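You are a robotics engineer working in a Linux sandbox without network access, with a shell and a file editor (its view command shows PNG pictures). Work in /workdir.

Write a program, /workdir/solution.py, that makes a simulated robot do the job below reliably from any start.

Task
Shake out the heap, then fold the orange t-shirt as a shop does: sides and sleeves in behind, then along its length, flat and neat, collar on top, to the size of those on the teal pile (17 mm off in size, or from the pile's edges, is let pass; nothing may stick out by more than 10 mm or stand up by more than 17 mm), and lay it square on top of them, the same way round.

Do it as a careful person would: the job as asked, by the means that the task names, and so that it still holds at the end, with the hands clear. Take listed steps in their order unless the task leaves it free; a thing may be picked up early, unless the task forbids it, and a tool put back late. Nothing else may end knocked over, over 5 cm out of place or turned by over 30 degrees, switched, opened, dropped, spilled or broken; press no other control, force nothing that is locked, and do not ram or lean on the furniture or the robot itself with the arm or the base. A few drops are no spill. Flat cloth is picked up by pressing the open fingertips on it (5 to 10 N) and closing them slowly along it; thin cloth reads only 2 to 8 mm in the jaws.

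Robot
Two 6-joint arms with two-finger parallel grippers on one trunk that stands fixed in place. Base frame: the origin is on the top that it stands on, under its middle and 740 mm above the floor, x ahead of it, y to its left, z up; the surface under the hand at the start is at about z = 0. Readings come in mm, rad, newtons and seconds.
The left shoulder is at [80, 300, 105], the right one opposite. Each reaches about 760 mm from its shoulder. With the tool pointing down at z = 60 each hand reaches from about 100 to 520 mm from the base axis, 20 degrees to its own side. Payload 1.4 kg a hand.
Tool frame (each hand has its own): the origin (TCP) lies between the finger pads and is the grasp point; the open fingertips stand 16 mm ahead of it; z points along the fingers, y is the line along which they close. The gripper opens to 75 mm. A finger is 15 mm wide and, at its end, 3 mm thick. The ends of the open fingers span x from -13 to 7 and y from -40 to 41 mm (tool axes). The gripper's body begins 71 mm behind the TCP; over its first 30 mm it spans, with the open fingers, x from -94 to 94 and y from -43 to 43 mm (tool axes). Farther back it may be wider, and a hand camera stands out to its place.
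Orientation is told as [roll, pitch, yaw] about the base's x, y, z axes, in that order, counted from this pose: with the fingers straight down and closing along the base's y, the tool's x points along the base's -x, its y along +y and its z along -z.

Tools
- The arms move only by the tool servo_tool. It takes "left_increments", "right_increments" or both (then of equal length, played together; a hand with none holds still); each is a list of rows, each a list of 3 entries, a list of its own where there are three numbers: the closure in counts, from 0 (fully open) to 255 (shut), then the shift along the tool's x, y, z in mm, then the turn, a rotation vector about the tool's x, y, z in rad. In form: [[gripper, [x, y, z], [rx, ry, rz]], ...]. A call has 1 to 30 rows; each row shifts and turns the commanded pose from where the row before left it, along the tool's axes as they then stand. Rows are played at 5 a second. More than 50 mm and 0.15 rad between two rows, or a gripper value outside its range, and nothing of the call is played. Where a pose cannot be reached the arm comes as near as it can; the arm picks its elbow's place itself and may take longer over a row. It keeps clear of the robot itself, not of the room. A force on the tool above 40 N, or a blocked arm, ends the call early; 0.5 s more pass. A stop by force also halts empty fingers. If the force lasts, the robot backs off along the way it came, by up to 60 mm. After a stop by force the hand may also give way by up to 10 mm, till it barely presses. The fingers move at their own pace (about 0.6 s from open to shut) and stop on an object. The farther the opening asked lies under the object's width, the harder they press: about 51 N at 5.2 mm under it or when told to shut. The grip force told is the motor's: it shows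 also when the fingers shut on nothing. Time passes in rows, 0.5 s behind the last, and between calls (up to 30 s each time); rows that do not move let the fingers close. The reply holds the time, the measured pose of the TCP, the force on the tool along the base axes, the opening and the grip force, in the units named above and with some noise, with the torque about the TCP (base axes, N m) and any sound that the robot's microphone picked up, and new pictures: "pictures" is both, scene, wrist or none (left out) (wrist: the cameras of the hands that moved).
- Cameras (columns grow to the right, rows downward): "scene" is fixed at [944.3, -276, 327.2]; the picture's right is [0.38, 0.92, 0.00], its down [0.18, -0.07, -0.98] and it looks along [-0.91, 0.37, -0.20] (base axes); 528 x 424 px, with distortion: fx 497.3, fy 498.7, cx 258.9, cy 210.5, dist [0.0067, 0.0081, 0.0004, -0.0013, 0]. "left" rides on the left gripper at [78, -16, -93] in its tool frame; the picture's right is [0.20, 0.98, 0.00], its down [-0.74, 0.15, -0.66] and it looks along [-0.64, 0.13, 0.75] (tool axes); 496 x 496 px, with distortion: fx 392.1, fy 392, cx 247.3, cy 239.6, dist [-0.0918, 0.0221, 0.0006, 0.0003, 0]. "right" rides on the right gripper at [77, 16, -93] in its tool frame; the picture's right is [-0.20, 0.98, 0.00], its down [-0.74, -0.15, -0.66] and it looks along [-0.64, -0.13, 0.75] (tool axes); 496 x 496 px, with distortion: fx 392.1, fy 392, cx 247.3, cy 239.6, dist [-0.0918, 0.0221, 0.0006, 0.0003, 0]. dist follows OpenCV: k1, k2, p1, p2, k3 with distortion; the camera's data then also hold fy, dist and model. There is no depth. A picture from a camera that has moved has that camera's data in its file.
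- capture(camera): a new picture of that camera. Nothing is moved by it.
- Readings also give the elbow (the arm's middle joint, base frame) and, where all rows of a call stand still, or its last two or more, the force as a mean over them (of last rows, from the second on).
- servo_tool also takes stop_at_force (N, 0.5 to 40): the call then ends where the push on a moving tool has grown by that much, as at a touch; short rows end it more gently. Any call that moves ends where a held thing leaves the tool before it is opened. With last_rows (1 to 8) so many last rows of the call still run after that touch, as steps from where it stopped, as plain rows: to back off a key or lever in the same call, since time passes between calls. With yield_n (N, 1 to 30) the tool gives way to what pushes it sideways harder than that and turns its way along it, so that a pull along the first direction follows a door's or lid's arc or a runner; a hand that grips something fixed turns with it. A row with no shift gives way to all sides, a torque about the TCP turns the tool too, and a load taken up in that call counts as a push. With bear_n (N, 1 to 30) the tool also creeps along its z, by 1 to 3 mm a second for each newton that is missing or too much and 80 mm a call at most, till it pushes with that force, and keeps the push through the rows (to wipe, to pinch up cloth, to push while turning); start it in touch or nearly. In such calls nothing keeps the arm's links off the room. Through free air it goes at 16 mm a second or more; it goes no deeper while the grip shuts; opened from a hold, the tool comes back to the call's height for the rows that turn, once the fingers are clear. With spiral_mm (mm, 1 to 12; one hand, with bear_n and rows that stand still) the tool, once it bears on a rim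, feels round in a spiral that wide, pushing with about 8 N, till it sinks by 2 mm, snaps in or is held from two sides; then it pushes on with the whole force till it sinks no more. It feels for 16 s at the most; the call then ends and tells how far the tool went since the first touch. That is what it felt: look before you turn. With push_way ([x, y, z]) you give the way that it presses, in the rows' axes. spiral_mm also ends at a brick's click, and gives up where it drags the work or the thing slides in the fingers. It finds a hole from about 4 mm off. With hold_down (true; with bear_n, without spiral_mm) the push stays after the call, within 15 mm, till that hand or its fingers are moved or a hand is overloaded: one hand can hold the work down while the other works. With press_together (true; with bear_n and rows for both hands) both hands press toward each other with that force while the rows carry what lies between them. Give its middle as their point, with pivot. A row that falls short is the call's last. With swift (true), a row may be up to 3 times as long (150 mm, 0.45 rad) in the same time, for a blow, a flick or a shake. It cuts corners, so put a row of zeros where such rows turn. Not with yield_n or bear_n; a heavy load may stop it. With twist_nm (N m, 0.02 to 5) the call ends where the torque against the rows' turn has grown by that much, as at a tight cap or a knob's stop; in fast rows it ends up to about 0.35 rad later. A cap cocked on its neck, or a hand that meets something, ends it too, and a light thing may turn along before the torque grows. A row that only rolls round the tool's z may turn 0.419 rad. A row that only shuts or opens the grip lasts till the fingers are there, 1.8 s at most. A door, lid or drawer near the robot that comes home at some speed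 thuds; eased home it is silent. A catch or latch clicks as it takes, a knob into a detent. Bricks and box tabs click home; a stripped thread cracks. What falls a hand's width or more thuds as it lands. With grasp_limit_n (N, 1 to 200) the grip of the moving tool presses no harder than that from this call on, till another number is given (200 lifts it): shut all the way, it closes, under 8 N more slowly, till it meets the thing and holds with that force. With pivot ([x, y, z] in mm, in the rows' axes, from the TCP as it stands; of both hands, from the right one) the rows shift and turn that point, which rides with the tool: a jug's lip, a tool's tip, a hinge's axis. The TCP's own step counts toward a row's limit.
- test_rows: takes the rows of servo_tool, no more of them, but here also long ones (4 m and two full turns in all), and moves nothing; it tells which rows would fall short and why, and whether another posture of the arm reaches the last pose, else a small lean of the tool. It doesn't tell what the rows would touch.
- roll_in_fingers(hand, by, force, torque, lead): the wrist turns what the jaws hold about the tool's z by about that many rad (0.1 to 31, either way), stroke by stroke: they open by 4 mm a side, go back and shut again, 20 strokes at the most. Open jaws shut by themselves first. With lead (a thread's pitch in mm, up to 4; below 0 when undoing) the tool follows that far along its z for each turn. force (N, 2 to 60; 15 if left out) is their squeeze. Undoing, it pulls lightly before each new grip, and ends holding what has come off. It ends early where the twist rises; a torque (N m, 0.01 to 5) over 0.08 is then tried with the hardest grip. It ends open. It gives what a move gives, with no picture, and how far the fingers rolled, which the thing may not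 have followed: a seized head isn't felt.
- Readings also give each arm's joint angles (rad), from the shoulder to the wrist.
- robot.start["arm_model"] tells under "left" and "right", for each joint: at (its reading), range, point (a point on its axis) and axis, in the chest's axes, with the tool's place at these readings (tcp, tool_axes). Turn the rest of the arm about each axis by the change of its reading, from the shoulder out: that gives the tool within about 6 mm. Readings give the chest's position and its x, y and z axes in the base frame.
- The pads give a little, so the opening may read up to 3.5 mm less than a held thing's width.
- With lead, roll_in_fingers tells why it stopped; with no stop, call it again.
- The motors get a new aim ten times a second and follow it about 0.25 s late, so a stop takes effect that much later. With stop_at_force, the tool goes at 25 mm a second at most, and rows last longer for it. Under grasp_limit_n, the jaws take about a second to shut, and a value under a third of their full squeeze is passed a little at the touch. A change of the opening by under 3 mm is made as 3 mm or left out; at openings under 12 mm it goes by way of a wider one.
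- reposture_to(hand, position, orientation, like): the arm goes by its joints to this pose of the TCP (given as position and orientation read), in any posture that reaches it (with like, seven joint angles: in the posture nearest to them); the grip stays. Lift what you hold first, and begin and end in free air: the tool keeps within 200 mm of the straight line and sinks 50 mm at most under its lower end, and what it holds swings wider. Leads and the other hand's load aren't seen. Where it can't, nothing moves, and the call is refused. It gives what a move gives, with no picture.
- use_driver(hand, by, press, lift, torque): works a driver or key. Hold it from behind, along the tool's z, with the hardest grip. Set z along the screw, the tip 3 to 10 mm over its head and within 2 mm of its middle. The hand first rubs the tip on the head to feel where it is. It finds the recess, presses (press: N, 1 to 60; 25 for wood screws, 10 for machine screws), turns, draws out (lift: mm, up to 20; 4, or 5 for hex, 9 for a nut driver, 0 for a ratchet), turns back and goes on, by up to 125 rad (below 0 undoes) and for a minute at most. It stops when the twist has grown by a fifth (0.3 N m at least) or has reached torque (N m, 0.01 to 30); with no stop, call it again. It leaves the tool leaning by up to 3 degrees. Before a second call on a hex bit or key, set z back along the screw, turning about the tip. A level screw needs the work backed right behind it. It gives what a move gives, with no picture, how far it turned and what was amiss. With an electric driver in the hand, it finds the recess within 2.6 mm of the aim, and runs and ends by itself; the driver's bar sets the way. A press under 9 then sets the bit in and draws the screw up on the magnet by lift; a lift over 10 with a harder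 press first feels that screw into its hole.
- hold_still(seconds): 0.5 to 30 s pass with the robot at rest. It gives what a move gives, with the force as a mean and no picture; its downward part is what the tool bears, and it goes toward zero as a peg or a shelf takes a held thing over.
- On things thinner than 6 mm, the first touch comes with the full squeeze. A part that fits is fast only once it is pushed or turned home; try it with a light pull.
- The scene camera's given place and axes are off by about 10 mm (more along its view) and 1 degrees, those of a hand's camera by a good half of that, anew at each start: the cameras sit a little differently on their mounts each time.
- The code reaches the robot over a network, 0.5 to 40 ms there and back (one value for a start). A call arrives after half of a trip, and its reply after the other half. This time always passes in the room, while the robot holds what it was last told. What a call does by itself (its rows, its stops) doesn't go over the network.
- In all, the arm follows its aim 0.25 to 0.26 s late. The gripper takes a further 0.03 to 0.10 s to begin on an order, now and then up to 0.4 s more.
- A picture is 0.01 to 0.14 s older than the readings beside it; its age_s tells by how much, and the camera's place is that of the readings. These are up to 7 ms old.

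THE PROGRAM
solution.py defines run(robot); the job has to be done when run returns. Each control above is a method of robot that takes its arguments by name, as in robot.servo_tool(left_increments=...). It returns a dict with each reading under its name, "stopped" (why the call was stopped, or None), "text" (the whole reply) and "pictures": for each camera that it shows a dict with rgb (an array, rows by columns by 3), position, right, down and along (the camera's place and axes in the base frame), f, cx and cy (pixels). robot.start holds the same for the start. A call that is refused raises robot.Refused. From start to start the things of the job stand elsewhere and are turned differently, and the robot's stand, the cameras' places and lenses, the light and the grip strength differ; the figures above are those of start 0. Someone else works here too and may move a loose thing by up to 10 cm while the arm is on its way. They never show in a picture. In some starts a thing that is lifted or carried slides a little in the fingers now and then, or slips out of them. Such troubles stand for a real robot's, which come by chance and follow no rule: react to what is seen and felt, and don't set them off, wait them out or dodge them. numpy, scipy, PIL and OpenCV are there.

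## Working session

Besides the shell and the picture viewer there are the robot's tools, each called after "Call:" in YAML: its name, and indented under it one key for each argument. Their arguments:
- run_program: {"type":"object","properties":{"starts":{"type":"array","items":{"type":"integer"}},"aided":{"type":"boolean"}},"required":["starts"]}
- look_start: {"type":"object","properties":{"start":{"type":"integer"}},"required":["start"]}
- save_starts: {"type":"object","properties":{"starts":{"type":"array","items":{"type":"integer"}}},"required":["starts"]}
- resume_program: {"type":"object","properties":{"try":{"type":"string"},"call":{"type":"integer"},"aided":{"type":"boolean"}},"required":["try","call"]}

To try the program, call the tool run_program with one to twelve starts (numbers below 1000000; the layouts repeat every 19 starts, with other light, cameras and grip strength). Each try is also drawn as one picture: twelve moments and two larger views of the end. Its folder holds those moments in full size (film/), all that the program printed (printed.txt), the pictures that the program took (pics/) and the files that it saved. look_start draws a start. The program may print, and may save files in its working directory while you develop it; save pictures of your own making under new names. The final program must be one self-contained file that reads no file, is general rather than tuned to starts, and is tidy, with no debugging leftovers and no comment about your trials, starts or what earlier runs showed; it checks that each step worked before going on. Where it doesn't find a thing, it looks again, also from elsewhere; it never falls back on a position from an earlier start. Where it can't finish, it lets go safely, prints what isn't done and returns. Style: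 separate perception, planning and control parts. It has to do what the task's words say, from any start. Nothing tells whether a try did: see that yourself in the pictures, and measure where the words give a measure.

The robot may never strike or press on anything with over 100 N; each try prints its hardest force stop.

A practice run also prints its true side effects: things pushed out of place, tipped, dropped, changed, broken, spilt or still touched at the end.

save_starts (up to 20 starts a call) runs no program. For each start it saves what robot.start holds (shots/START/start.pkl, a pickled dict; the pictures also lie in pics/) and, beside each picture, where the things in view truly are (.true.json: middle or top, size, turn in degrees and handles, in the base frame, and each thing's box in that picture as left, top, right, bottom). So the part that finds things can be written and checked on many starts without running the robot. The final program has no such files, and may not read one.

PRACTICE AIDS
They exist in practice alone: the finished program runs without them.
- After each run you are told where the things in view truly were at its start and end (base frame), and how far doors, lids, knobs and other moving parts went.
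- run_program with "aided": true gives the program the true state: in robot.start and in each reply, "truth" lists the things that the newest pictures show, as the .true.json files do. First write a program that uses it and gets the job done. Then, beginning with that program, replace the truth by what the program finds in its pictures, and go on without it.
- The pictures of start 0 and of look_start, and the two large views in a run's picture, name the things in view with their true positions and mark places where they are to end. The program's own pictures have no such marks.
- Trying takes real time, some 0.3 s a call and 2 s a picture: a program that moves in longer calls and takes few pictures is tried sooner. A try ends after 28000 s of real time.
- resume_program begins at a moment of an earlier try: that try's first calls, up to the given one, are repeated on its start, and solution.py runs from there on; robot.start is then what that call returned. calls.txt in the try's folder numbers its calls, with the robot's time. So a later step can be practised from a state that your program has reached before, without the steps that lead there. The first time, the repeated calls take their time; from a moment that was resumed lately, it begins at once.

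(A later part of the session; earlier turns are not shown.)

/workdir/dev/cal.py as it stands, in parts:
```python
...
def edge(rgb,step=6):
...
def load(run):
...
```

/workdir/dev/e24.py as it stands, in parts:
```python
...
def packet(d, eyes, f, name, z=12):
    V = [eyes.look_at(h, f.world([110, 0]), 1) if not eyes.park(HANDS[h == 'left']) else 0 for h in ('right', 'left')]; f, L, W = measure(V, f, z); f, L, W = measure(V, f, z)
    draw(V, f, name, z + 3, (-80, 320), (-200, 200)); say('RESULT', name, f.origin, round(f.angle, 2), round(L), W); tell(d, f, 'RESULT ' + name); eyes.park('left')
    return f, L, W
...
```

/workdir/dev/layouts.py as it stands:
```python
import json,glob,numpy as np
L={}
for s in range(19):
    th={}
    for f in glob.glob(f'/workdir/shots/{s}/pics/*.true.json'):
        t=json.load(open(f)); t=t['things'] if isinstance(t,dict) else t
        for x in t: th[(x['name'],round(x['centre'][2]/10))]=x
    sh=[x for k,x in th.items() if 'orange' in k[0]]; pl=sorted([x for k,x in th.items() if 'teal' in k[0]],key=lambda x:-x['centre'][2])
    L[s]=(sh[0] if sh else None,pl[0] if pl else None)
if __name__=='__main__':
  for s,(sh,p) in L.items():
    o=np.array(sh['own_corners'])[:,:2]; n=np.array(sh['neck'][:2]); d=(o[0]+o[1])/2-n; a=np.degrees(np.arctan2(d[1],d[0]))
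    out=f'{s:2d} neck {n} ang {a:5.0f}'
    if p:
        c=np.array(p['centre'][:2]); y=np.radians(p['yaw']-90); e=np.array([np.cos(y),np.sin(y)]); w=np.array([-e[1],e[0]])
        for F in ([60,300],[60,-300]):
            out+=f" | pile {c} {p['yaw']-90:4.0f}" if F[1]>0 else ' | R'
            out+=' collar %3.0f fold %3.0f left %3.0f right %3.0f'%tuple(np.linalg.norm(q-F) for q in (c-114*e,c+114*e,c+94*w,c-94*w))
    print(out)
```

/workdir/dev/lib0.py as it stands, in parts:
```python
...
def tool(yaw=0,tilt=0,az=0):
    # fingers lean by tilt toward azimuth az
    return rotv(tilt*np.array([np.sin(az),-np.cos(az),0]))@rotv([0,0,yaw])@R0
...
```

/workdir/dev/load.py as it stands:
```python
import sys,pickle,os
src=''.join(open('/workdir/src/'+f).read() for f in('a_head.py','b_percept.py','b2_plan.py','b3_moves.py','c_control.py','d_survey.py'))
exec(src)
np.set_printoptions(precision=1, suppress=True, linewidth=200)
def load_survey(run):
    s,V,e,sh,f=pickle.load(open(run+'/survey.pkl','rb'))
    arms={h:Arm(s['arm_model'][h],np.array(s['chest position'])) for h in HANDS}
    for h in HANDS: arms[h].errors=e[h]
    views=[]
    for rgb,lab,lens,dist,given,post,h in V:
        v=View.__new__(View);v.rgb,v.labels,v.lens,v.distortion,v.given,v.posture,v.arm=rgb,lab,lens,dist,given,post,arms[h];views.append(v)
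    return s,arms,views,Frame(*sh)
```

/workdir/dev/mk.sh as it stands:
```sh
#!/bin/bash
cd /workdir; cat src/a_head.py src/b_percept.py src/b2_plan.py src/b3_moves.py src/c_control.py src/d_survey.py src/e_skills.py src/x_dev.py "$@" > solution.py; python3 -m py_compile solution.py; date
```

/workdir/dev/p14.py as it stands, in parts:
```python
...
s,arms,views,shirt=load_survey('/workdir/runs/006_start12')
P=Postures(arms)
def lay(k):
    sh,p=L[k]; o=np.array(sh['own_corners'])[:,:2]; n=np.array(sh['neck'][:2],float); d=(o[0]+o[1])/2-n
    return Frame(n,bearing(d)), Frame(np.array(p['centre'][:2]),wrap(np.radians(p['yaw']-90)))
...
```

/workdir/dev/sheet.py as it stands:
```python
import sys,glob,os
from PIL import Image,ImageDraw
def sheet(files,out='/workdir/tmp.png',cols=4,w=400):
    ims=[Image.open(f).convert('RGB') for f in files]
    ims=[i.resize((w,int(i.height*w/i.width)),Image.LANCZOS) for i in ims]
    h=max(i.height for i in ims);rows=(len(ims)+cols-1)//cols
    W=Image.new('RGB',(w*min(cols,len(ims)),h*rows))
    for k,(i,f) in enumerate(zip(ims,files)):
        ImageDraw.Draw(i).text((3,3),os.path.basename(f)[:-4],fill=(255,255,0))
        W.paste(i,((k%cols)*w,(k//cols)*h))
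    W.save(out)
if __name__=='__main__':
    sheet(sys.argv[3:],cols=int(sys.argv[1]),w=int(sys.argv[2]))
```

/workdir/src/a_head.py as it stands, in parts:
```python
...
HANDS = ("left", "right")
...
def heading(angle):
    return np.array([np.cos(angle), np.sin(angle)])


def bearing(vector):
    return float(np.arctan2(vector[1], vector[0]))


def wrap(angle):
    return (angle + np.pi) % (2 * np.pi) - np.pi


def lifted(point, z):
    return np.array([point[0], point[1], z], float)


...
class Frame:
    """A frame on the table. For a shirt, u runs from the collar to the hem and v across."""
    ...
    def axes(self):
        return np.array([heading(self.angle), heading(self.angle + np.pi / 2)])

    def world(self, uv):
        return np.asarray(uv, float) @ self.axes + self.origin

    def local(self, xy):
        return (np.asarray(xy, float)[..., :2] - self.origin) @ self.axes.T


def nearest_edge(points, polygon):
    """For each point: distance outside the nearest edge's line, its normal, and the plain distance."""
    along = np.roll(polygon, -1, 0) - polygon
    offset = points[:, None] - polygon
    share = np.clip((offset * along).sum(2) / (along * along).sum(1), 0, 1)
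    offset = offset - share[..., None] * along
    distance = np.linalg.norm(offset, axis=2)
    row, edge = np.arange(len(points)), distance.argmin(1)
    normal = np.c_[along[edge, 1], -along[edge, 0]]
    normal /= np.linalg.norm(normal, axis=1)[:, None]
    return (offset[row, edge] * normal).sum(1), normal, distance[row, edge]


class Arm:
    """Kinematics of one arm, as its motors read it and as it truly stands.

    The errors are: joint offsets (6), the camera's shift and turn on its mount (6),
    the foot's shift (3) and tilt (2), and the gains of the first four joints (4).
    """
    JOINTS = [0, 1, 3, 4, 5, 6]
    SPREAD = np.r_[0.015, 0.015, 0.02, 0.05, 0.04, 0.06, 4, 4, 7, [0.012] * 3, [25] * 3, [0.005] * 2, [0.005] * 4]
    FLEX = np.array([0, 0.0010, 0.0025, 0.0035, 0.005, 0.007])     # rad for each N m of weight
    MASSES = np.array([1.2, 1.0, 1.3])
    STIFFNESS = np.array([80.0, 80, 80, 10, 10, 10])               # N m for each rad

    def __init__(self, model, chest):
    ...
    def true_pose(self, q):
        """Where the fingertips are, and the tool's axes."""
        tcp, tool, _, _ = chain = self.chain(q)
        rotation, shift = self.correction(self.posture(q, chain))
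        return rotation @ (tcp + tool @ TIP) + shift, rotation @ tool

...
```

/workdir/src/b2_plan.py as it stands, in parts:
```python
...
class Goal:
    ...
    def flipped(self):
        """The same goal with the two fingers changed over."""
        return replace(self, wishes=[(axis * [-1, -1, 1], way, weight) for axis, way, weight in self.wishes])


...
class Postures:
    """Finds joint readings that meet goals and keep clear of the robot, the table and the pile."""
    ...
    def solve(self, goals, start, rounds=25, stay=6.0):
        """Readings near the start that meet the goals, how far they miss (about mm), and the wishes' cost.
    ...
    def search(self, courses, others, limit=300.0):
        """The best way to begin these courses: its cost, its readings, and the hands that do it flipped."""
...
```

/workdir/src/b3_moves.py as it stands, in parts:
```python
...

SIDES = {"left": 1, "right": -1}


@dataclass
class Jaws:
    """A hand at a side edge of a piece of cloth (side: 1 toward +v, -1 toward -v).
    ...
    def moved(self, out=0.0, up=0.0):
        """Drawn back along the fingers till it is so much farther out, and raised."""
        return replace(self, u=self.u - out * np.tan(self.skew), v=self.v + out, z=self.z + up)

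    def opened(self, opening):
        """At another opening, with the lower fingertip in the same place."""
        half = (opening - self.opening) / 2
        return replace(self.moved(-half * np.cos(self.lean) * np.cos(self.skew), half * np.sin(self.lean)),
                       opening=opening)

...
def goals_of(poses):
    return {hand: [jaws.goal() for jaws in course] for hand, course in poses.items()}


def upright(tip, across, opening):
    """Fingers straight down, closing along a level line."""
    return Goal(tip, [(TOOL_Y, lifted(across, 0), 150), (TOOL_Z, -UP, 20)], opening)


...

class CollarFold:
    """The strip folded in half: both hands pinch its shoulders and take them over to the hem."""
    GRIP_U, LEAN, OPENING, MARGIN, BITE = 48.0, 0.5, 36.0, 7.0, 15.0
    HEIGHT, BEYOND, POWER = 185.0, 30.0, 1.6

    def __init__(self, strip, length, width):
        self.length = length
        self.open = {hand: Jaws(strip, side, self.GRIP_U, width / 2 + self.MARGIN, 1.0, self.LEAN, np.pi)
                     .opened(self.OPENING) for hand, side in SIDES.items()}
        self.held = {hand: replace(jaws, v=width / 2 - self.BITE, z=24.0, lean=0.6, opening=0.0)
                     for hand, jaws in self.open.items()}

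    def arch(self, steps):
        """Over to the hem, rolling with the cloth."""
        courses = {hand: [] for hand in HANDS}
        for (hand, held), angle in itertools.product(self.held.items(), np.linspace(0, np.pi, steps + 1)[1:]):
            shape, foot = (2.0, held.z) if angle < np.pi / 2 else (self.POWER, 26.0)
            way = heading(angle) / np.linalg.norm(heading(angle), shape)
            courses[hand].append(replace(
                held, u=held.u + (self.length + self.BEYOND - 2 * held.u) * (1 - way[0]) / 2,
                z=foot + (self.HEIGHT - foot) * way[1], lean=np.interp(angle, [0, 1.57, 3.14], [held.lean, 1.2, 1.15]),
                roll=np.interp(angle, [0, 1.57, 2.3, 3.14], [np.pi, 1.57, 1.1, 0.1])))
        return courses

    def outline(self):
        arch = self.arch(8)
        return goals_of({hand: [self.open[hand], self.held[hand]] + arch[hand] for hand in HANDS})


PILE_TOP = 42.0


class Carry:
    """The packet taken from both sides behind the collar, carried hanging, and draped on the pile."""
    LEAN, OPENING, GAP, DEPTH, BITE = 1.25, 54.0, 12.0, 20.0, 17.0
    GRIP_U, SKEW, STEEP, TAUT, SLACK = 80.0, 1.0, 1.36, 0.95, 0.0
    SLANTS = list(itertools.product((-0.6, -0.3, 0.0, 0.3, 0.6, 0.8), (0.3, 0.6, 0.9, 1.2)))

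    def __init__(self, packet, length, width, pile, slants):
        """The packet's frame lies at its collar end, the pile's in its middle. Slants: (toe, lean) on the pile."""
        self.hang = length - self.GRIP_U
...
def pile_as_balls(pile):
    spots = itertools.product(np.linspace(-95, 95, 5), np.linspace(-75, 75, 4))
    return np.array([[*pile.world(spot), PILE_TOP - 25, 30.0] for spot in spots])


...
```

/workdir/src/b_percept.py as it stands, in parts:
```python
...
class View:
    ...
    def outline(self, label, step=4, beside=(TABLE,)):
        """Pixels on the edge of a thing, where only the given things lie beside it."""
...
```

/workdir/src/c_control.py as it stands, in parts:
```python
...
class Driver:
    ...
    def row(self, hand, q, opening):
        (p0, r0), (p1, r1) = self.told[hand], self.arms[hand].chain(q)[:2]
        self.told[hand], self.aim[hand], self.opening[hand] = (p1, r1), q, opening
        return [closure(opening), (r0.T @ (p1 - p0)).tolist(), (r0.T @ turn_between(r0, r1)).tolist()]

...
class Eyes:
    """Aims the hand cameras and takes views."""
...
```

```bash
cd /workdir && cat > dev/p15.py <<'EOF'
import sys; sys.argv=['x']; __name__='m'
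exec(open('/workdir/dev/p14.py').read())
sh,pile=lay(3); P.obstacles=pile_as_balls(pile)
for x,y,a in ((250,-450,.6),(250,-350,.9),(300,-450,.9),(200,-350,.6),(150,-300,.3),(200,-400,.3)):
    f=Frame(np.array([x,y],float),a); o=CollarFold(f,436,178).outline()
    c,q,fl=P.search(o,{}); print(x,y,a,round(c),fl)
    for h in HANDS:
        qq={h:q[h]}; out=[]
        for g in o[h]:
            g=g.flipped() if h in fl else g
            qq,m,cst=P.solve({h:g},qq); tool=arms[h].true_pose(qq[h])[1]
            out.append('%d/%.1f,%.1f'%(m,*[np.arccos(np.clip((tool@w[0])@w[1],-1,1)) for w in g.wishes]))
        print('  ',h[0],' '.join(out), qq[h])
EOF
python3 dev/p15.py
```

```text
250 -450 0.6 79 ['right']
   l 0/0.3,0.1 0/0.3,0.1 0/0.2,0.0 0/0.1,0.0 0/0.1,0.0 0/0.2,0.0 0/0.3,0.0 0/0.3,0.0 0/0.4,0.0 0/0.5,0.1 [0.5 1.5 0.1 0.6 0.8 1.1]
   r 0/0.1,0.0 0/0.2,0.1 0/0.6,0.1 0/0.8,0.0 0/1.0,0.1 0/1.3,0.2 0/1.5,0.3 1/1.9,0.5 0/2.6,0.3 19/2.6,0.5 [ 0.4  1.5  0.2  1.   3.  -0. ]
250 -350 0.9 79 ['right']
   l 0/0.0,0.0 0/0.1,0.1 0/0.1,0.0 0/0.2,0.0 0/0.4,0.0 0/0.7,0.0 0/0.5,0.0 0/0.1,0.0 0/0.0,0.0 0/0.1,0.1 [ 0.5  0.4  2.4 -0.8  1.4  1.4]
   r 0/0.0,0.0 0/0.1,0.0 0/0.5,0.1 0/0.7,0.0 0/0.9,0.1 0/1.2,0.3 0/1.3,0.4 0/1.5,0.6 3/2.0,0.9 1/2.5,0.7 [0.8 1.5 0.2 1.2 2.9 0.1]
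300 -450 0.9 109 ['right']
   l 0/0.5,0.1 0/0.5,0.1 0/0.3,0.0 0/0.2,0.0 0/0.0,0.0 0/0.3,0.0 0/0.2,0.0 0/0.1,0.0 0/0.0,0.0 0/0.0,0.0 [ 0.6  0.6  2.  -0.7  1.5  1.5]
   r 0/0.2,0.1 0/0.3,0.2 0/0.8,0.2 0/0.9,0.0 0/1.1,0.1 0/1.4,0.2 0/1.6,0.3 0/2.0,0.3 0/2.5,0.3 1/2.4,0.6 [ 0.6  1.5  0.2  1.   2.9 -0.1]
200 -350 0.6 61 ['right']
   l 0/0.1,0.0 0/0.0,0.0 0/0.0,0.0 0/0.0,0.0 0/0.0,0.0 0/0.0,0.0 0/0.0,0.0 0/0.0,0.0 0/0.0,0.0 0/0.0,0.0 [ 0.5  0.6  1.9 -0.6  1.1  1.3]
   r 0/0.0,0.0 0/0.0,0.0 0/0.4,0.1 0/0.6,0.0 0/0.8,0.1 0/1.1,0.3 0/1.0,0.5 0/0.6,0.6 0/0.7,0.2 1/0.5,0.7 [-0.1  1.2  0.6  1.4  0.7  2. ]
150 -300 0.3 56 ['right']
   l 0/0.0,0.0 0/0.0,0.0 0/0.0,0.0 0/0.0,0.0 0/0.0,0.0 0/0.0,0.0 0/0.0,0.0 0/0.0,0.0 0/0.0,0.0 0/0.0,0.0 [ 0.5  0.9  1.4 -0.2  0.9  1.1]
   r 0/0.0,0.0 0/0.0,0.0 0/0.2,0.0 0/0.5,0.0 0/0.7,0.1 0/0.8,0.3 0/0.5,0.4 0/0.4,0.4 0/0.4,0.1 1/0.3,0.6 [-0.2  1.1  0.9  1.4  0.7  2. ]
200 -400 0.3 69 ['right']
   l 0/0.0,0.0 0/0.1,0.1 0/0.1,0.0 0/0.1,0.0 0/0.2,0.0 0/0.2,0.0 0/0.1,0.0 0/0.1,0.0 0/0.0,0.0 0/0.0,0.0 [0.6 1.5 0.2 0.3 1.  1.2]
   r 0/0.0,0.0 0/0.0,0.0 0/0.4,0.1 0/0.7,0.0 0/0.9,0.1 0/1.1,0.3 0/1.1,0.5 3/0.7,0.7 0/0.7,0.2 2/0.6,0.8 [-0.4  1.3  0.5  1.4  0.7  2. ]
```

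```bash
cd /workdir && python3 dev/sheet.py 4 470 runs/030_start17/m1.png runs/030_start17/m2.png runs/030_start2/m2.png runs/030_start5/m2.png; grep -h "own" runs/030_start*/log.txt | grep -E "packet|turned|patted"; cat runs/030_start17/pics/107_left.json | head -30; tail -20 runs/030_start17/printed.txt
```

```text
RESULT packet own [[40, -73, 7], [42, 72, 6], [71, -12, 5], [117, -55, 25]] neck [ 7. -4.] top 39.0 open 0.28 {}
RESULT turned own [[43, -73, 6], [46, 68, 6], [76, -15, 5], [124, -57, 24]] neck [11. -2.] top 36.0 open 0.28 {}
RESULT patted own [[44, -68, 47], [44, 69, 50], [65, -11, 50], [123, -56, 60]] neck [15. -6.] top 74.0 open 0.27 {}
RESULT packet own [[42, -64, 10], [41, 62, 5], [106, 14, 17], [99, -47, 17]] neck [ 9. -1.] top 42.0 open 0.26 {}
RESULT turned own [[41, -67, 10], [42, 58, 5], [105, 14, 14], [99, -52, 18]] neck [10.  1.] top 39.0 open 0.27 {}
RESULT patted own [[48, -71, 47], [39, 62, 47], [98, 18, 59], [98, -58, 59]] neck [  4. -12.] top 78.0 open 0.27 {}
RESULT packet own [[38, -68, 6], [35, 70, 6], [96, 72, 12], [129, -85, 12]] neck [10. -2.] top 39.0 open 0.27 {}
RESULT turned own [[37, -72, 6], [36, 66, 6], [97, 70, 12], [125, -87, 12]] neck [11. -5.] top 37.0 open 0.26 {}
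RESULT packet own [[45, -67, 5], [42, 67, 6], [70, 19, 5], [107, -62, 12]] neck [12. -5.] top 43.0 open 0.27 {}
RESULT turned own [[47, -63, 5], [38, 62, 5], [65, 16, 5], [106, -66, 13]] neck [ 15. -13.] top 46.0 open 0.26 {}
RESULT patted own [[53, -66, 47], [38, 64, 47], [67, 19, 47], [105, -68, 66]] neck [12. -9.] top 83.0 open 0.25 {}
{"position": [472.6, 424.8, 399.5], "right": [-0.4495, -0.8803, -0.1522], "down": [-0.8855, 0.4166, 0.2055], "along": [-0.1176, 0.2272, -0.9668], "f": 392.1, "cx": 247.3, "cy": 239.6, "fy": 392.0, "dist": [-0.0918, 0.0221, 0.0006, 0.0003, 0], "model": "radial", "age_s": 0.031}
```

View /workdir/tmp.png

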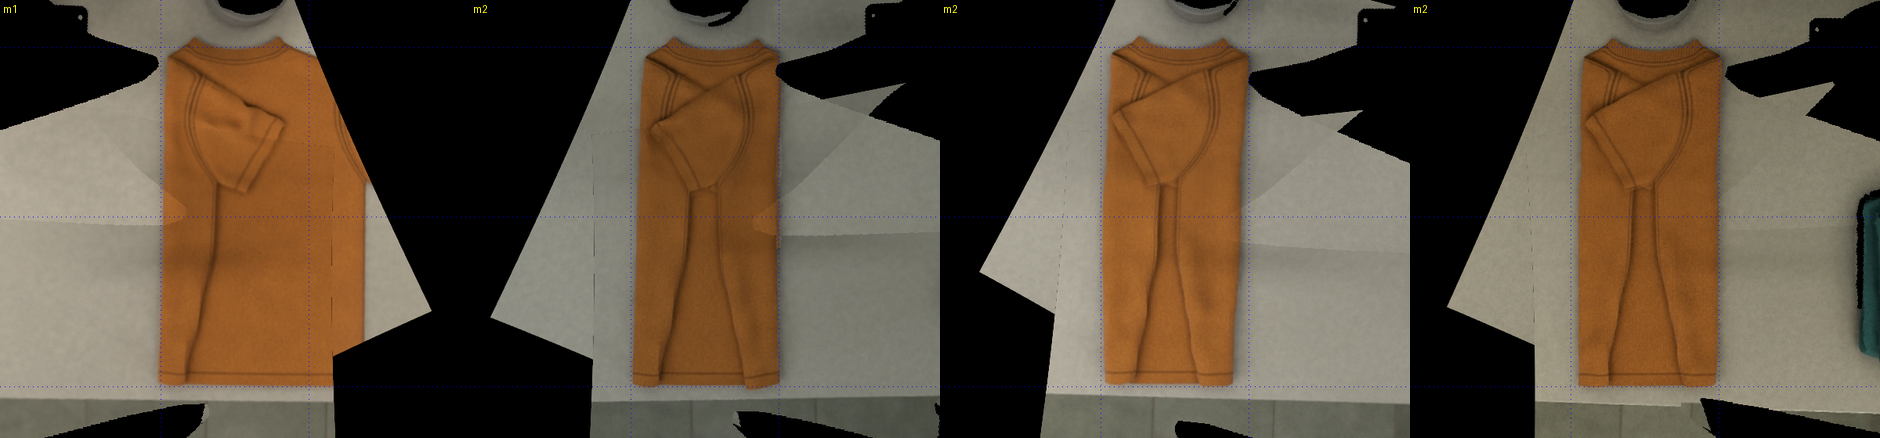

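View /workdir/runs/030_start17/film.png

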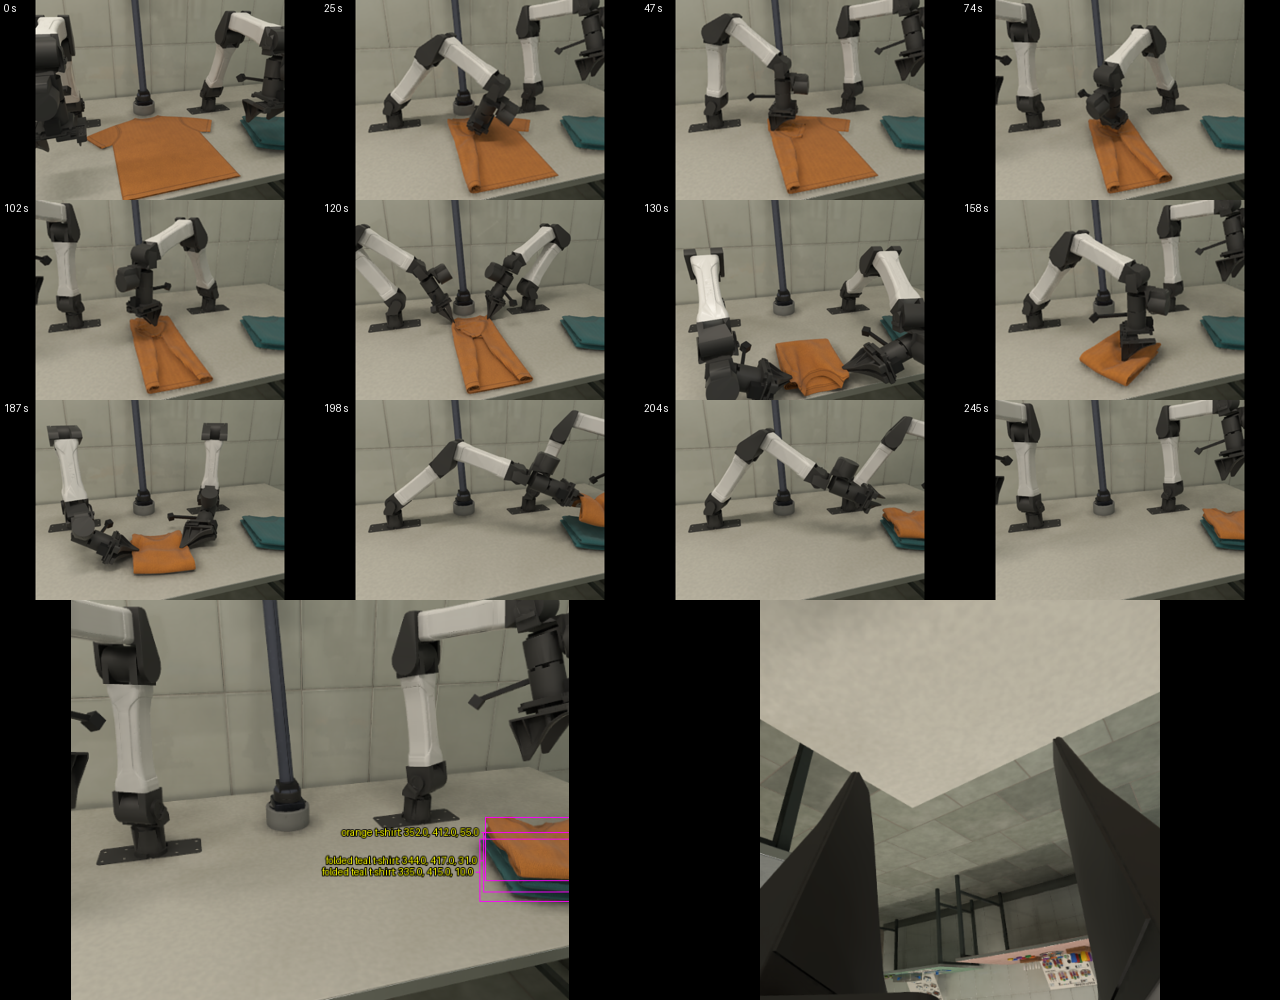

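```bash
cd /workdir && ls runs/030_start17/film; python3 -c "
from PIL import Image; import glob
for f in sorted(glob.glob('runs/030_start17/film/*'))[-3:]: print(f, Image.open(f).size)"; tail -5 runs/030_start17/calls.txt
```

```text
00_0s.png
01_25s.png
02_47s.png
03_74s.png
04_102s.png
05_120s.png
06_130s.png
07_158s.png
08_187s.png
09_198s.png
10_204s.png
11_245s.png
runs/030_start17/film/09_198s.png (640, 400)
runs/030_start17/film/10_204s.png (640, 400)
runs/030_start17/film/11_245s.png (640, 400)
90 236.5 s servo_tool
91 238.1 s servo_tool
92 239.4 s servo_tool
93 241.0 s servo_tool
94 245.3 s servo_tool
```

```bash
cd /workdir && for r in runs/029_start* runs/030_start*; do echo $r; grep -E "RESULT (turn|packet|turned|nip|scoop|strip)" $r/log.txt | cut -c1-150; done; grep -n "slide" runs/030_start5/log.txt | cut -c1-200
```

```text
runs/029_start17
RESULT strip 434 172.0 shoulders -88.0 89.0
RESULT nip [3.3, 4.0]
RESULT packet [525.2 -11.3] 3.16 228 174.0
RESULT packet own [[46, -65, 6], [60, 71, 7], [89, 7, 5], [94, -86, 15]] neck [7. 9.] top 45.0 open 0.27 {}
RESULT turn 11 right 0.52 3.27
RESULT turned [229.4  15.9] -0.35 214 178.0
RESULT turned own [[30, -56, 6], [52, 80, 7], [78, 16, 5], [85, -98, 15]] neck [19. 13.] top 51.0 open 0.25 {}
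RESULT scoop True [8.2, 7.3]
runs/029_start2
RESULT strip 438 168.0 shoulders -84.0 88.0
RESULT nip [2.7, 6.8]
RESULT packet [530.9 -29.4] 3.2 227 178.0
RESULT packet own [[45, -70, 6], [52, 63, 6], [76, 13, 5], [101, -57, 14]] neck [10. 15.] top 44.0 open 0.26 {}
RESULT turn 11 right 0.52 3.24
RESULT turned [212.6 -22.1] 0.05 228 182.0
RESULT turned own [[50, -73, 5], [59, 60, 5], [81, 12, 5], [105, -63, 19]] neck [15. 17.] top 38.0 open 0.27 {}
RESULT scoop True [4.4, 8.2]
runs/029_start4
RESULT strip 434 180.0 shoulders -90.0 92.0
RESULT nip [2.9, 6.4]
RESULT packet [543.2 -36.5] 3.13 228 194.0
RESULT packet own [[45, -68, 6], [42, 76, 5], [86, 43, 5], [101, -48, 21]] neck [12. 10.] top 46.0 open 0.27 {}
RESULT turn 11 right 1.05 -3.28
RESULT turned [212.2 -19.3] -0.01 228 190.0
RESULT turned own [[46, -71, 6], [42, 68, 5], [86, 34, 5], [101, -50, 16]] neck [13.  7.] top 46.0 open 0.27 {}
RESULT scoop True [4.1, 4.9]
runs/029_start5
RESULT strip 436 178.0 shoulders -86.0 89.0
RESULT nip [3.4, 3.4]
RESULT packet [528.1   9.3] 3.12 228 186.0
RESULT packet own [[50, -76, 6], [46, 65, 6], [81, 30, 5], [99, -70, 13]] neck [ 7. -1.] top 36.0 open 0.27 {}
RESULT turn 11 left 2.62 -3.27
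RESULT turned [215.2 -17.9] -0.01 230 190.0
RESULT turned own [[55, -72, 6], [50, 66, 5], [87, 33, 5], [105, -72, 14]] neck [12.  0.] top 34.0 open 0.28 {}
RESULT scoop True [6.5, 7.8]
runs/030_start17
RESULT strip 436 180.0 shoulders -86.0 89.0
RESULT nip [2.6, 3.0]
RESULT packet [528.  -18.6] 3.1 227 184.0
RESULT packet own [[40, -73, 7], [42, 72, 6], [71, -12, 5], [117, -55, 25]] neck [ 7. -4.] top 39.0 open 0.28 {}
RESULT turn 11 right 0.52 3.24
RESULT turned [221.   -3.4] -0.14 228 188.0
RESULT turned own [[43, -73, 6], [46, 68, 6], [76, -15, 5], [124, -57, 24]] neck [11. -2.] top 36.0 open 0.28 {}
RESULT scoop True [7.3, 6.9]
runs/030_start2
RESULT strip 437 174.0 shoulders -84.0 89.0
RESULT nip [3.1, 3.1]
RESULT packet [526.8 -29.9] 3.14 222 182.0
RESULT packet own [[42, -64, 10], [41, 62, 5], [106, 14, 17], [99, -47, 17]] neck [ 9. -1.] top 42.0 open 0.26 {}
RESULT turn 10 right 0.52 3.19
RESULT turned [230.6  -6.9] -0.08 218 186.0
RESULT turned own [[41, -67, 10], [42, 58, 5], [105, 14, 14], [99, -52, 18]] neck [10.  1.] top 39.0 open 0.27 {}
RESULT scoop True [6.8, 7.1]
runs/030_start4
RESULT strip 436 178.0 shoulders -89.0 91.0
RESULT nip [3.5, 3.5]
RESULT packet [538.6 -37.9] 3.13 224 176.0
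RESULT packet own [[38, -68, 6], [35, 70, 6], [96, 72, 12], [129, -85, 12]] neck [10. -2.] top 39.0 open 0.27 {}
RESULT turn 11 right 0.52 3.2
RESULT turned [230.1 -12.5] -0.06 222 178.0
RESULT turned own [[37, -72, 6], [36, 66, 6], [97, 70, 12], [125, -87, 12]] neck [11. -5.] top 37.0 open 0.26 {}
runs/030_start5
RESULT strip 437 178.0 shoulders -87.0 91.0
RESULT nip [3.8, 3.6]
RESULT packet [525.7   8.1] 3.15 230 178.0
RESULT packet own [[45, -67, 5], [42, 67, 6], [70, 19, 5], [107, -62, 12]] neck [12. -5.] top 43.0 open 0.27 {}
RESULT turn 10 left 2.09 3.18
RESULT turned [221.2   1.1] -0.13 226 178.0
RESULT turned own [[47, -63, 5], [38, 62, 5], [65, 16, 5], [106, -66, 13]] neck [ 15. -13.] top 46.0 open 0.26 {}
RESULT scoop True [6.9, 8.2]
81:  [60] move<slide         t=154.3 real=416 l aim[411.    8.7  16. ] off[-1.  -3.7  6.1] z[   1   -1 -100] F[ 0.  -0.9  0.3] w=69.7 
82:  [62] move<slide         t=163.4 real=473 l aim[328.2  -7.1 -14.9] off[ 2.8 -5.2 21.9] z[  -1    2 -100] F[ 1.8 -0.2  8.5] w=69.5 
83:  [63] move<slide         t=164.6 real=480 l aim[330.2 -18.1  83. ] off[ 1.6  2.2 -6.5] z[  -1    2 -100] F[-0.8  0.9 -1.4] w=69.7 
```

```bash
cd /workdir && cp -r src src_030 && python3 - <<'EOF'
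import re
s=open('src/a_head.py').read()
s=s.replace('''        return (np.asarray(xy, float)[..., :2] - self.origin) @ self.axes.T

''','''        return (np.asarray(xy, float)[..., :2] - self.origin) @ self.axes.T

    def at(self, uv, angle=0.0):
        """The frame that lies at this place of this one, turned by an angle."""
        return Frame(self.world(uv), self.angle + angle)

    def toward(self, other, steps):
        """Even steps from this frame to another, both included."""
        ends = (np.r_[frame.origin, frame.angle] for frame in (self, other))
        return [Frame(row[:2], row[2]) for row in np.linspace(*ends, steps + 1)]


@dataclass
class Piece:
    """Folded cloth: a rectangle about the origin of its frame, with the collar toward -u."""
    frame: Frame
    length: float
    width: float

    @property
    def outline(self):
        return np.array([[1, 1], [-1, 1], [-1, -1], [1, -1]]) * [self.length, self.width] / 2

    @property
    def collar(self):
        return self.frame.at([-self.length / 2, 0])

''')
open('src/a_head.py','w').write(s)

s=open('src/b3_moves.py').read()
i=s.index('class CollarFold:')
s=s[:i]+'''class CollarFold:
    """The strip folded in half: both hands pinch its shoulders and take them over to the hem."""
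    GRIP_U, LEAN, OPENING, MARGIN, BITE = 48.0, 0.5, 36.0, 7.0, 15.0
    HEIGHT, BEYOND, POWER = 185.0, 30.0, 1.6

    def __init__(self, strip):
        self.length = strip.length
        self.open = {hand: Jaws(strip.collar, side, self.GRIP_U, strip.width / 2 + self.MARGIN, 1.0, self.LEAN, np.pi)
                     .opened(self.OPENING) for hand, side in SIDES.items()}
        self.held = {hand: replace(jaws, v=strip.width / 2 - self.BITE, z=24.0, lean=0.6, opening=0.0)
                     for hand, jaws in self.open.items()}

    def arch(self, steps):
        """Over to the hem, rolling with the cloth."""
        courses = {hand: [] for hand in HANDS}
        for (hand, held), angle in itertools.product(self.held.items(), np.linspace(0, np.pi, steps + 1)[1:]):
            shape, foot = (2.0, held.z) if angle < np.pi / 2 else (self.POWER, 26.0)
            way = heading(angle) / np.linalg.norm(heading(angle), shape)
            courses[hand].append(replace(
                held, u=held.u + (self.length + self.BEYOND - 2 * held.u) * (1 - way[0]) / 2,
                z=foot + (self.HEIGHT - foot) * way[1], lean=np.interp(angle, [0, 1.57, 3.14], [held.lean, 1.2, 1.15]),
                roll=np.interp(angle, [0, 1.57, 2.3, 3.14], [np.pi, 1.57, 1.1, 0.1])))
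        return courses

    def outline(self):
        arch = self.arch(8)
        return goals_of({hand: [self.open[hand], self.held[hand]] + arch[hand] for hand in HANDS})


class Carry:
    """The packet taken by the middle of its sides and carried slack, so that it hangs as a stiff trough."""
    LEAN, OPENING, GAP, DEPTH, BITE = 1.25, 54.0, 12.0, 20.0, 17.0
    GRIP_U, SLACK, HEIGHT = -6.0, 22.0, 150.0
    SLANTS = list(itertools.product((-0.6, -0.3, 0.0, 0.3, 0.6, 0.8), (0.3, 0.6, 0.9, 1.2)))

    def __init__(self, packet, pile, slants):
        """Slants: for each hand, its toe and lean on the pile."""
        self.edge, self.held, self.laid = {}, {}, {}
        for hand, (toe, lean) in slants.items():
            side, half = SIDES[hand], packet.width / 2
            self.edge[hand] = Jaws(packet.frame, side, self.GRIP_U - self.BITE * np.tan(toe), half, 1.0, self.LEAN, skew=toe)
            self.held[hand] = self.edge[hand].moved(-self.BITE, 22.0)
            self.laid[hand] = Jaws(pile.frame, side, self.GRIP_U, half - self.BITE, PILE_TOP + 18, lean, toe=toe)

    @classmethod
    def best_slant(cls, postures, hand, packet, pile):
        """How the hand best stands at its side of the pile."""
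        options = []
        for toe, lean in cls.SLANTS:
            carry = cls(packet, pile, {hand: (toe, lean)})
            course = [carry.laid[hand].moved(40, 10), carry.laid[hand], carry.slack(carry.laid, cls.HEIGHT)[hand]]
            cost = postures.search(goals_of({hand: course}), {})[0]
            options.append((cost + 10 * abs(toe) + 10 * abs(lean - 1.15), (toe, lean)))
        return min(options)[1]

    def scooping(self, depth, up=0.0, share_open=1.0):
        return {hand: edge.moved(-depth, up).opened(self.OPENING * share_open) for hand, edge in self.edge.items()}

    def slack(self, poses, z):
        return {hand: replace(jaws, z=z, v=jaws.v - self.SLACK) for hand, jaws in poses.items()}

    def outline(self):
        up, over = self.slack(self.held, self.HEIGHT), self.slack(self.laid, self.HEIGHT)
        return goals_of({hand: [self.scooping(-self.GAP)[hand], self.scooping(self.DEPTH)[hand], up[hand]]
                         + up[hand].toward(over[hand], 4) + [self.laid[hand]] for hand in HANDS})


@dataclass
class Slide:
    """Cloth pressed and taken along over the table from one frame to another.

    Presses: for each hand, its point and the bearing of its fingers' line, in the cloth's frame.
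    """
    start: Frame
    end: Frame
    presses: dict
    z: float
    opening: float = 70.0

    def courses(self, steps):
        return {hand: [upright(lifted(frame.world(point), self.z), heading(frame.angle + line), self.opening)
                       for frame in self.start.toward(self.end, steps)] for hand, (point, line) in self.presses.items()}

    def outline(self):
        return self.courses(2 + int(abs(self.end.angle - self.start.angle) / 0.7))


def pile_as_balls(pile):
    spots = itertools.product(np.linspace(-95, 95, 5), np.linspace(-75, 75, 4))
    return np.array([[*pile.frame.world(spot), PILE_TOP - 25, 30.0] for spot in spots])
'''
s=s.replace('''SIDES = {"left": 1, "right": -1}
''','''SIDES = {"left": 1, "right": -1}
PILE_TOP = 42.0
''')
open('src/b3_moves.py','w').write(s)
EOF
cat > dev/p14.py <<'EOF'
exec(open('/workdir/dev/load.py').read()); exec(open('/workdir/dev/layouts.py').read().split("if __name__")[0])
import time
s,arms,views,shirt=load_survey('/workdir/runs/006_start12')
P=Postures(arms)
def lay(k):
    sh,p=L[k]; o=np.array(sh['own_corners'])[:,:2]; n=np.array(sh['neck'][:2],float); d=(o[0]+o[1])/2-n
    return Frame(n,bearing(d)), Piece(Frame(np.array(p['centre'][:2]),wrap(np.radians(p['yaw']-90))),229.,189.)
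park={h:Eyes.PARK for h in HANDS}
EOF
cat > dev/p16.py <<'EOF'
exec(open('/workdir/dev/p14.py').read())
print(arms['right'].limits)
for k in map(int,sys.argv[1:]):
    sh,pile=lay(k); P.obstacles=pile_as_balls(pile); t=time.time()
    pk=Piece(Frame(np.array([330.,-20]),0.),226.,182.)
    sl={h:Carry.best_slant(P,h,pk,pile) for h in HANDS}
    c=[round(min(999,P.search(goals_of({h:[Carry(pk,pile,sl).laid[h]]}),{})[0])) for h in HANDS]
    st=[(330,-20,a) for a in (-.9,-.6,-.3,0,.3,.6,.9)] if sh.origin[1]>-300 else [(390,-170,a) for a in (-.3,0,.3,.6,.9,1.2,1.5)]
    print(k,pile.frame.origin,round(pile.frame.angle,2),sl,c,[round(min(999,P.search(Carry(replace(pk,frame=Frame(np.array([x,y],float),a)),pile,sl).outline(),{})[0])) for x,y,a in st],round(time.time()-t,1))
EOF
(python3 dev/p16.py 0 1 2 3 4 5 6 7 8 > /tmp/a.txt & python3 dev/p16.py 9 10 11 12 13 14 15 16 17 18 > /tmp/b.txt; wait); cat /tmp/a.txt; tail -n +7 /tmp/b.txt
```

```text
[[-2.6  3. ]
 [-0.7  2.1]
 [ 0.   3.1]
 [-1.5  1.5]
 [ 0.   3.1]
 [-2.1  2.1]]
0 [335. 462.] -0.24 {'left': (0.6, 0.3), 'right': (0.0, 1.2)} [0, 0] [9, 12, 23, 6, 25, 108, 369] 3.1
1 [360. 358.] -0.31 {'left': (0.3, 0.3), 'right': (0.0, 1.2)} [0, 0] [12, 12, 23, 5, 8, 34, 51] 2.7
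2 [337. 416.] -0.24 {'left': (0.8, 0.6), 'right': (0.0, 1.2)} [0, 0] [9, 12, 23, 11, 230, 999, 300] 3.1
3 [250.  57.] 0.73 {'left': (0.0, 0.3), 'right': (0.0, 1.2)} [0, 1] [10, 12, 26, 39, 35, 44, 67] 2.8
4 [257. 483.] -0.33 {'left': (0.8, 0.3), 'right': (0.0, 1.2)} [0, 0] [26, 45, 26, 50, 999, 999, 999] 3.4
5 [352. 366.] 0.03 {'left': (0.6, 0.9), 'right': (0.0, 1.2)} [0, 0] [9, 12, 23, 8, 25, 130, 400] 2.9
6 [396. 424.] -0.02 {'left': (0.8, 0.9), 'right': (0.0, 1.2)} [0, 0] [9, 12, 23, 13, 62, 100, 73] 3.0
7 [357. 452.] -0.19 {'left': (0.8, 0.6), 'right': (0.0, 1.2)} [0, 0] [9, 12, 23, 18, 228, 354, 999] 2.9
8 [388. 449.] -0.42 {'left': (0.6, 0.3), 'right': (0.0, 1.2)} [0, 0] [9, 12, 23, 6, 25, 51, 196] 3.0
9 [272. 439.] 0.61 {'left': (0.3, 0.6), 'right': (0.3, 1.2)} [0, 0] [27, 11, 16, 10, 10, 17, 78] 2.9
10 [302. 387.] -0.47 {'left': (0.6, 0.3), 'right': (0.0, 1.2)} [0, 0] [12, 14, 26, 14, 25, 212, 840] 3.1
11 [375. 354.] 0.35 {'left': (0.3, 0.9), 'right': (0.3, 1.2)} [0, 0] [27, 11, 15, 22, 8, 17, 62] 2.6
12 [400. 511.] -0.3 {'left': (0.6, 0.3), 'right': (-0.6, 0.3)} [0, 160] [999, 999, 999, 999, 999, 999, 999] 2.9
13 [292. 377.] -0.21 {'left': (0.3, 0.3), 'right': (0.0, 1.2)} [0, 0] [12, 12, 23, 5, 8, 34, 544] 2.9
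14 [386. 287.] 0.14 {'left': (0.3, 1.2), 'right': (0.0, 1.2)} [0, 0] [14, 16, 19, 30, 22, 34, 69] 2.5
15 [339. 419.] 0.56 {'left': (0.3, 0.9), 'right': (0.3, 1.2)} [0, 1] [27, 11, 18, 11, 13, 17, 295] 2.8
16 [219.  76.] 1.05 {'left': (0.0, 0.3), 'right': (0.3, 1.2)} [0, 0] [8, 10, 10, 17, 25, 35, 44] 2.6
17 [344. 417.] -0.31 {'left': (0.8, 0.6), 'right': (0.0, 1.2)} [0, 0] [9, 12, 23, 11, 429, 999, 327] 3.0
18 [215.  96.] 0.72 {'left': (0.3, 0.3), 'right': (0.0, 1.2)} [1, 0] [5, 5, 15, 24, 32, 42, 86] 2.8
```

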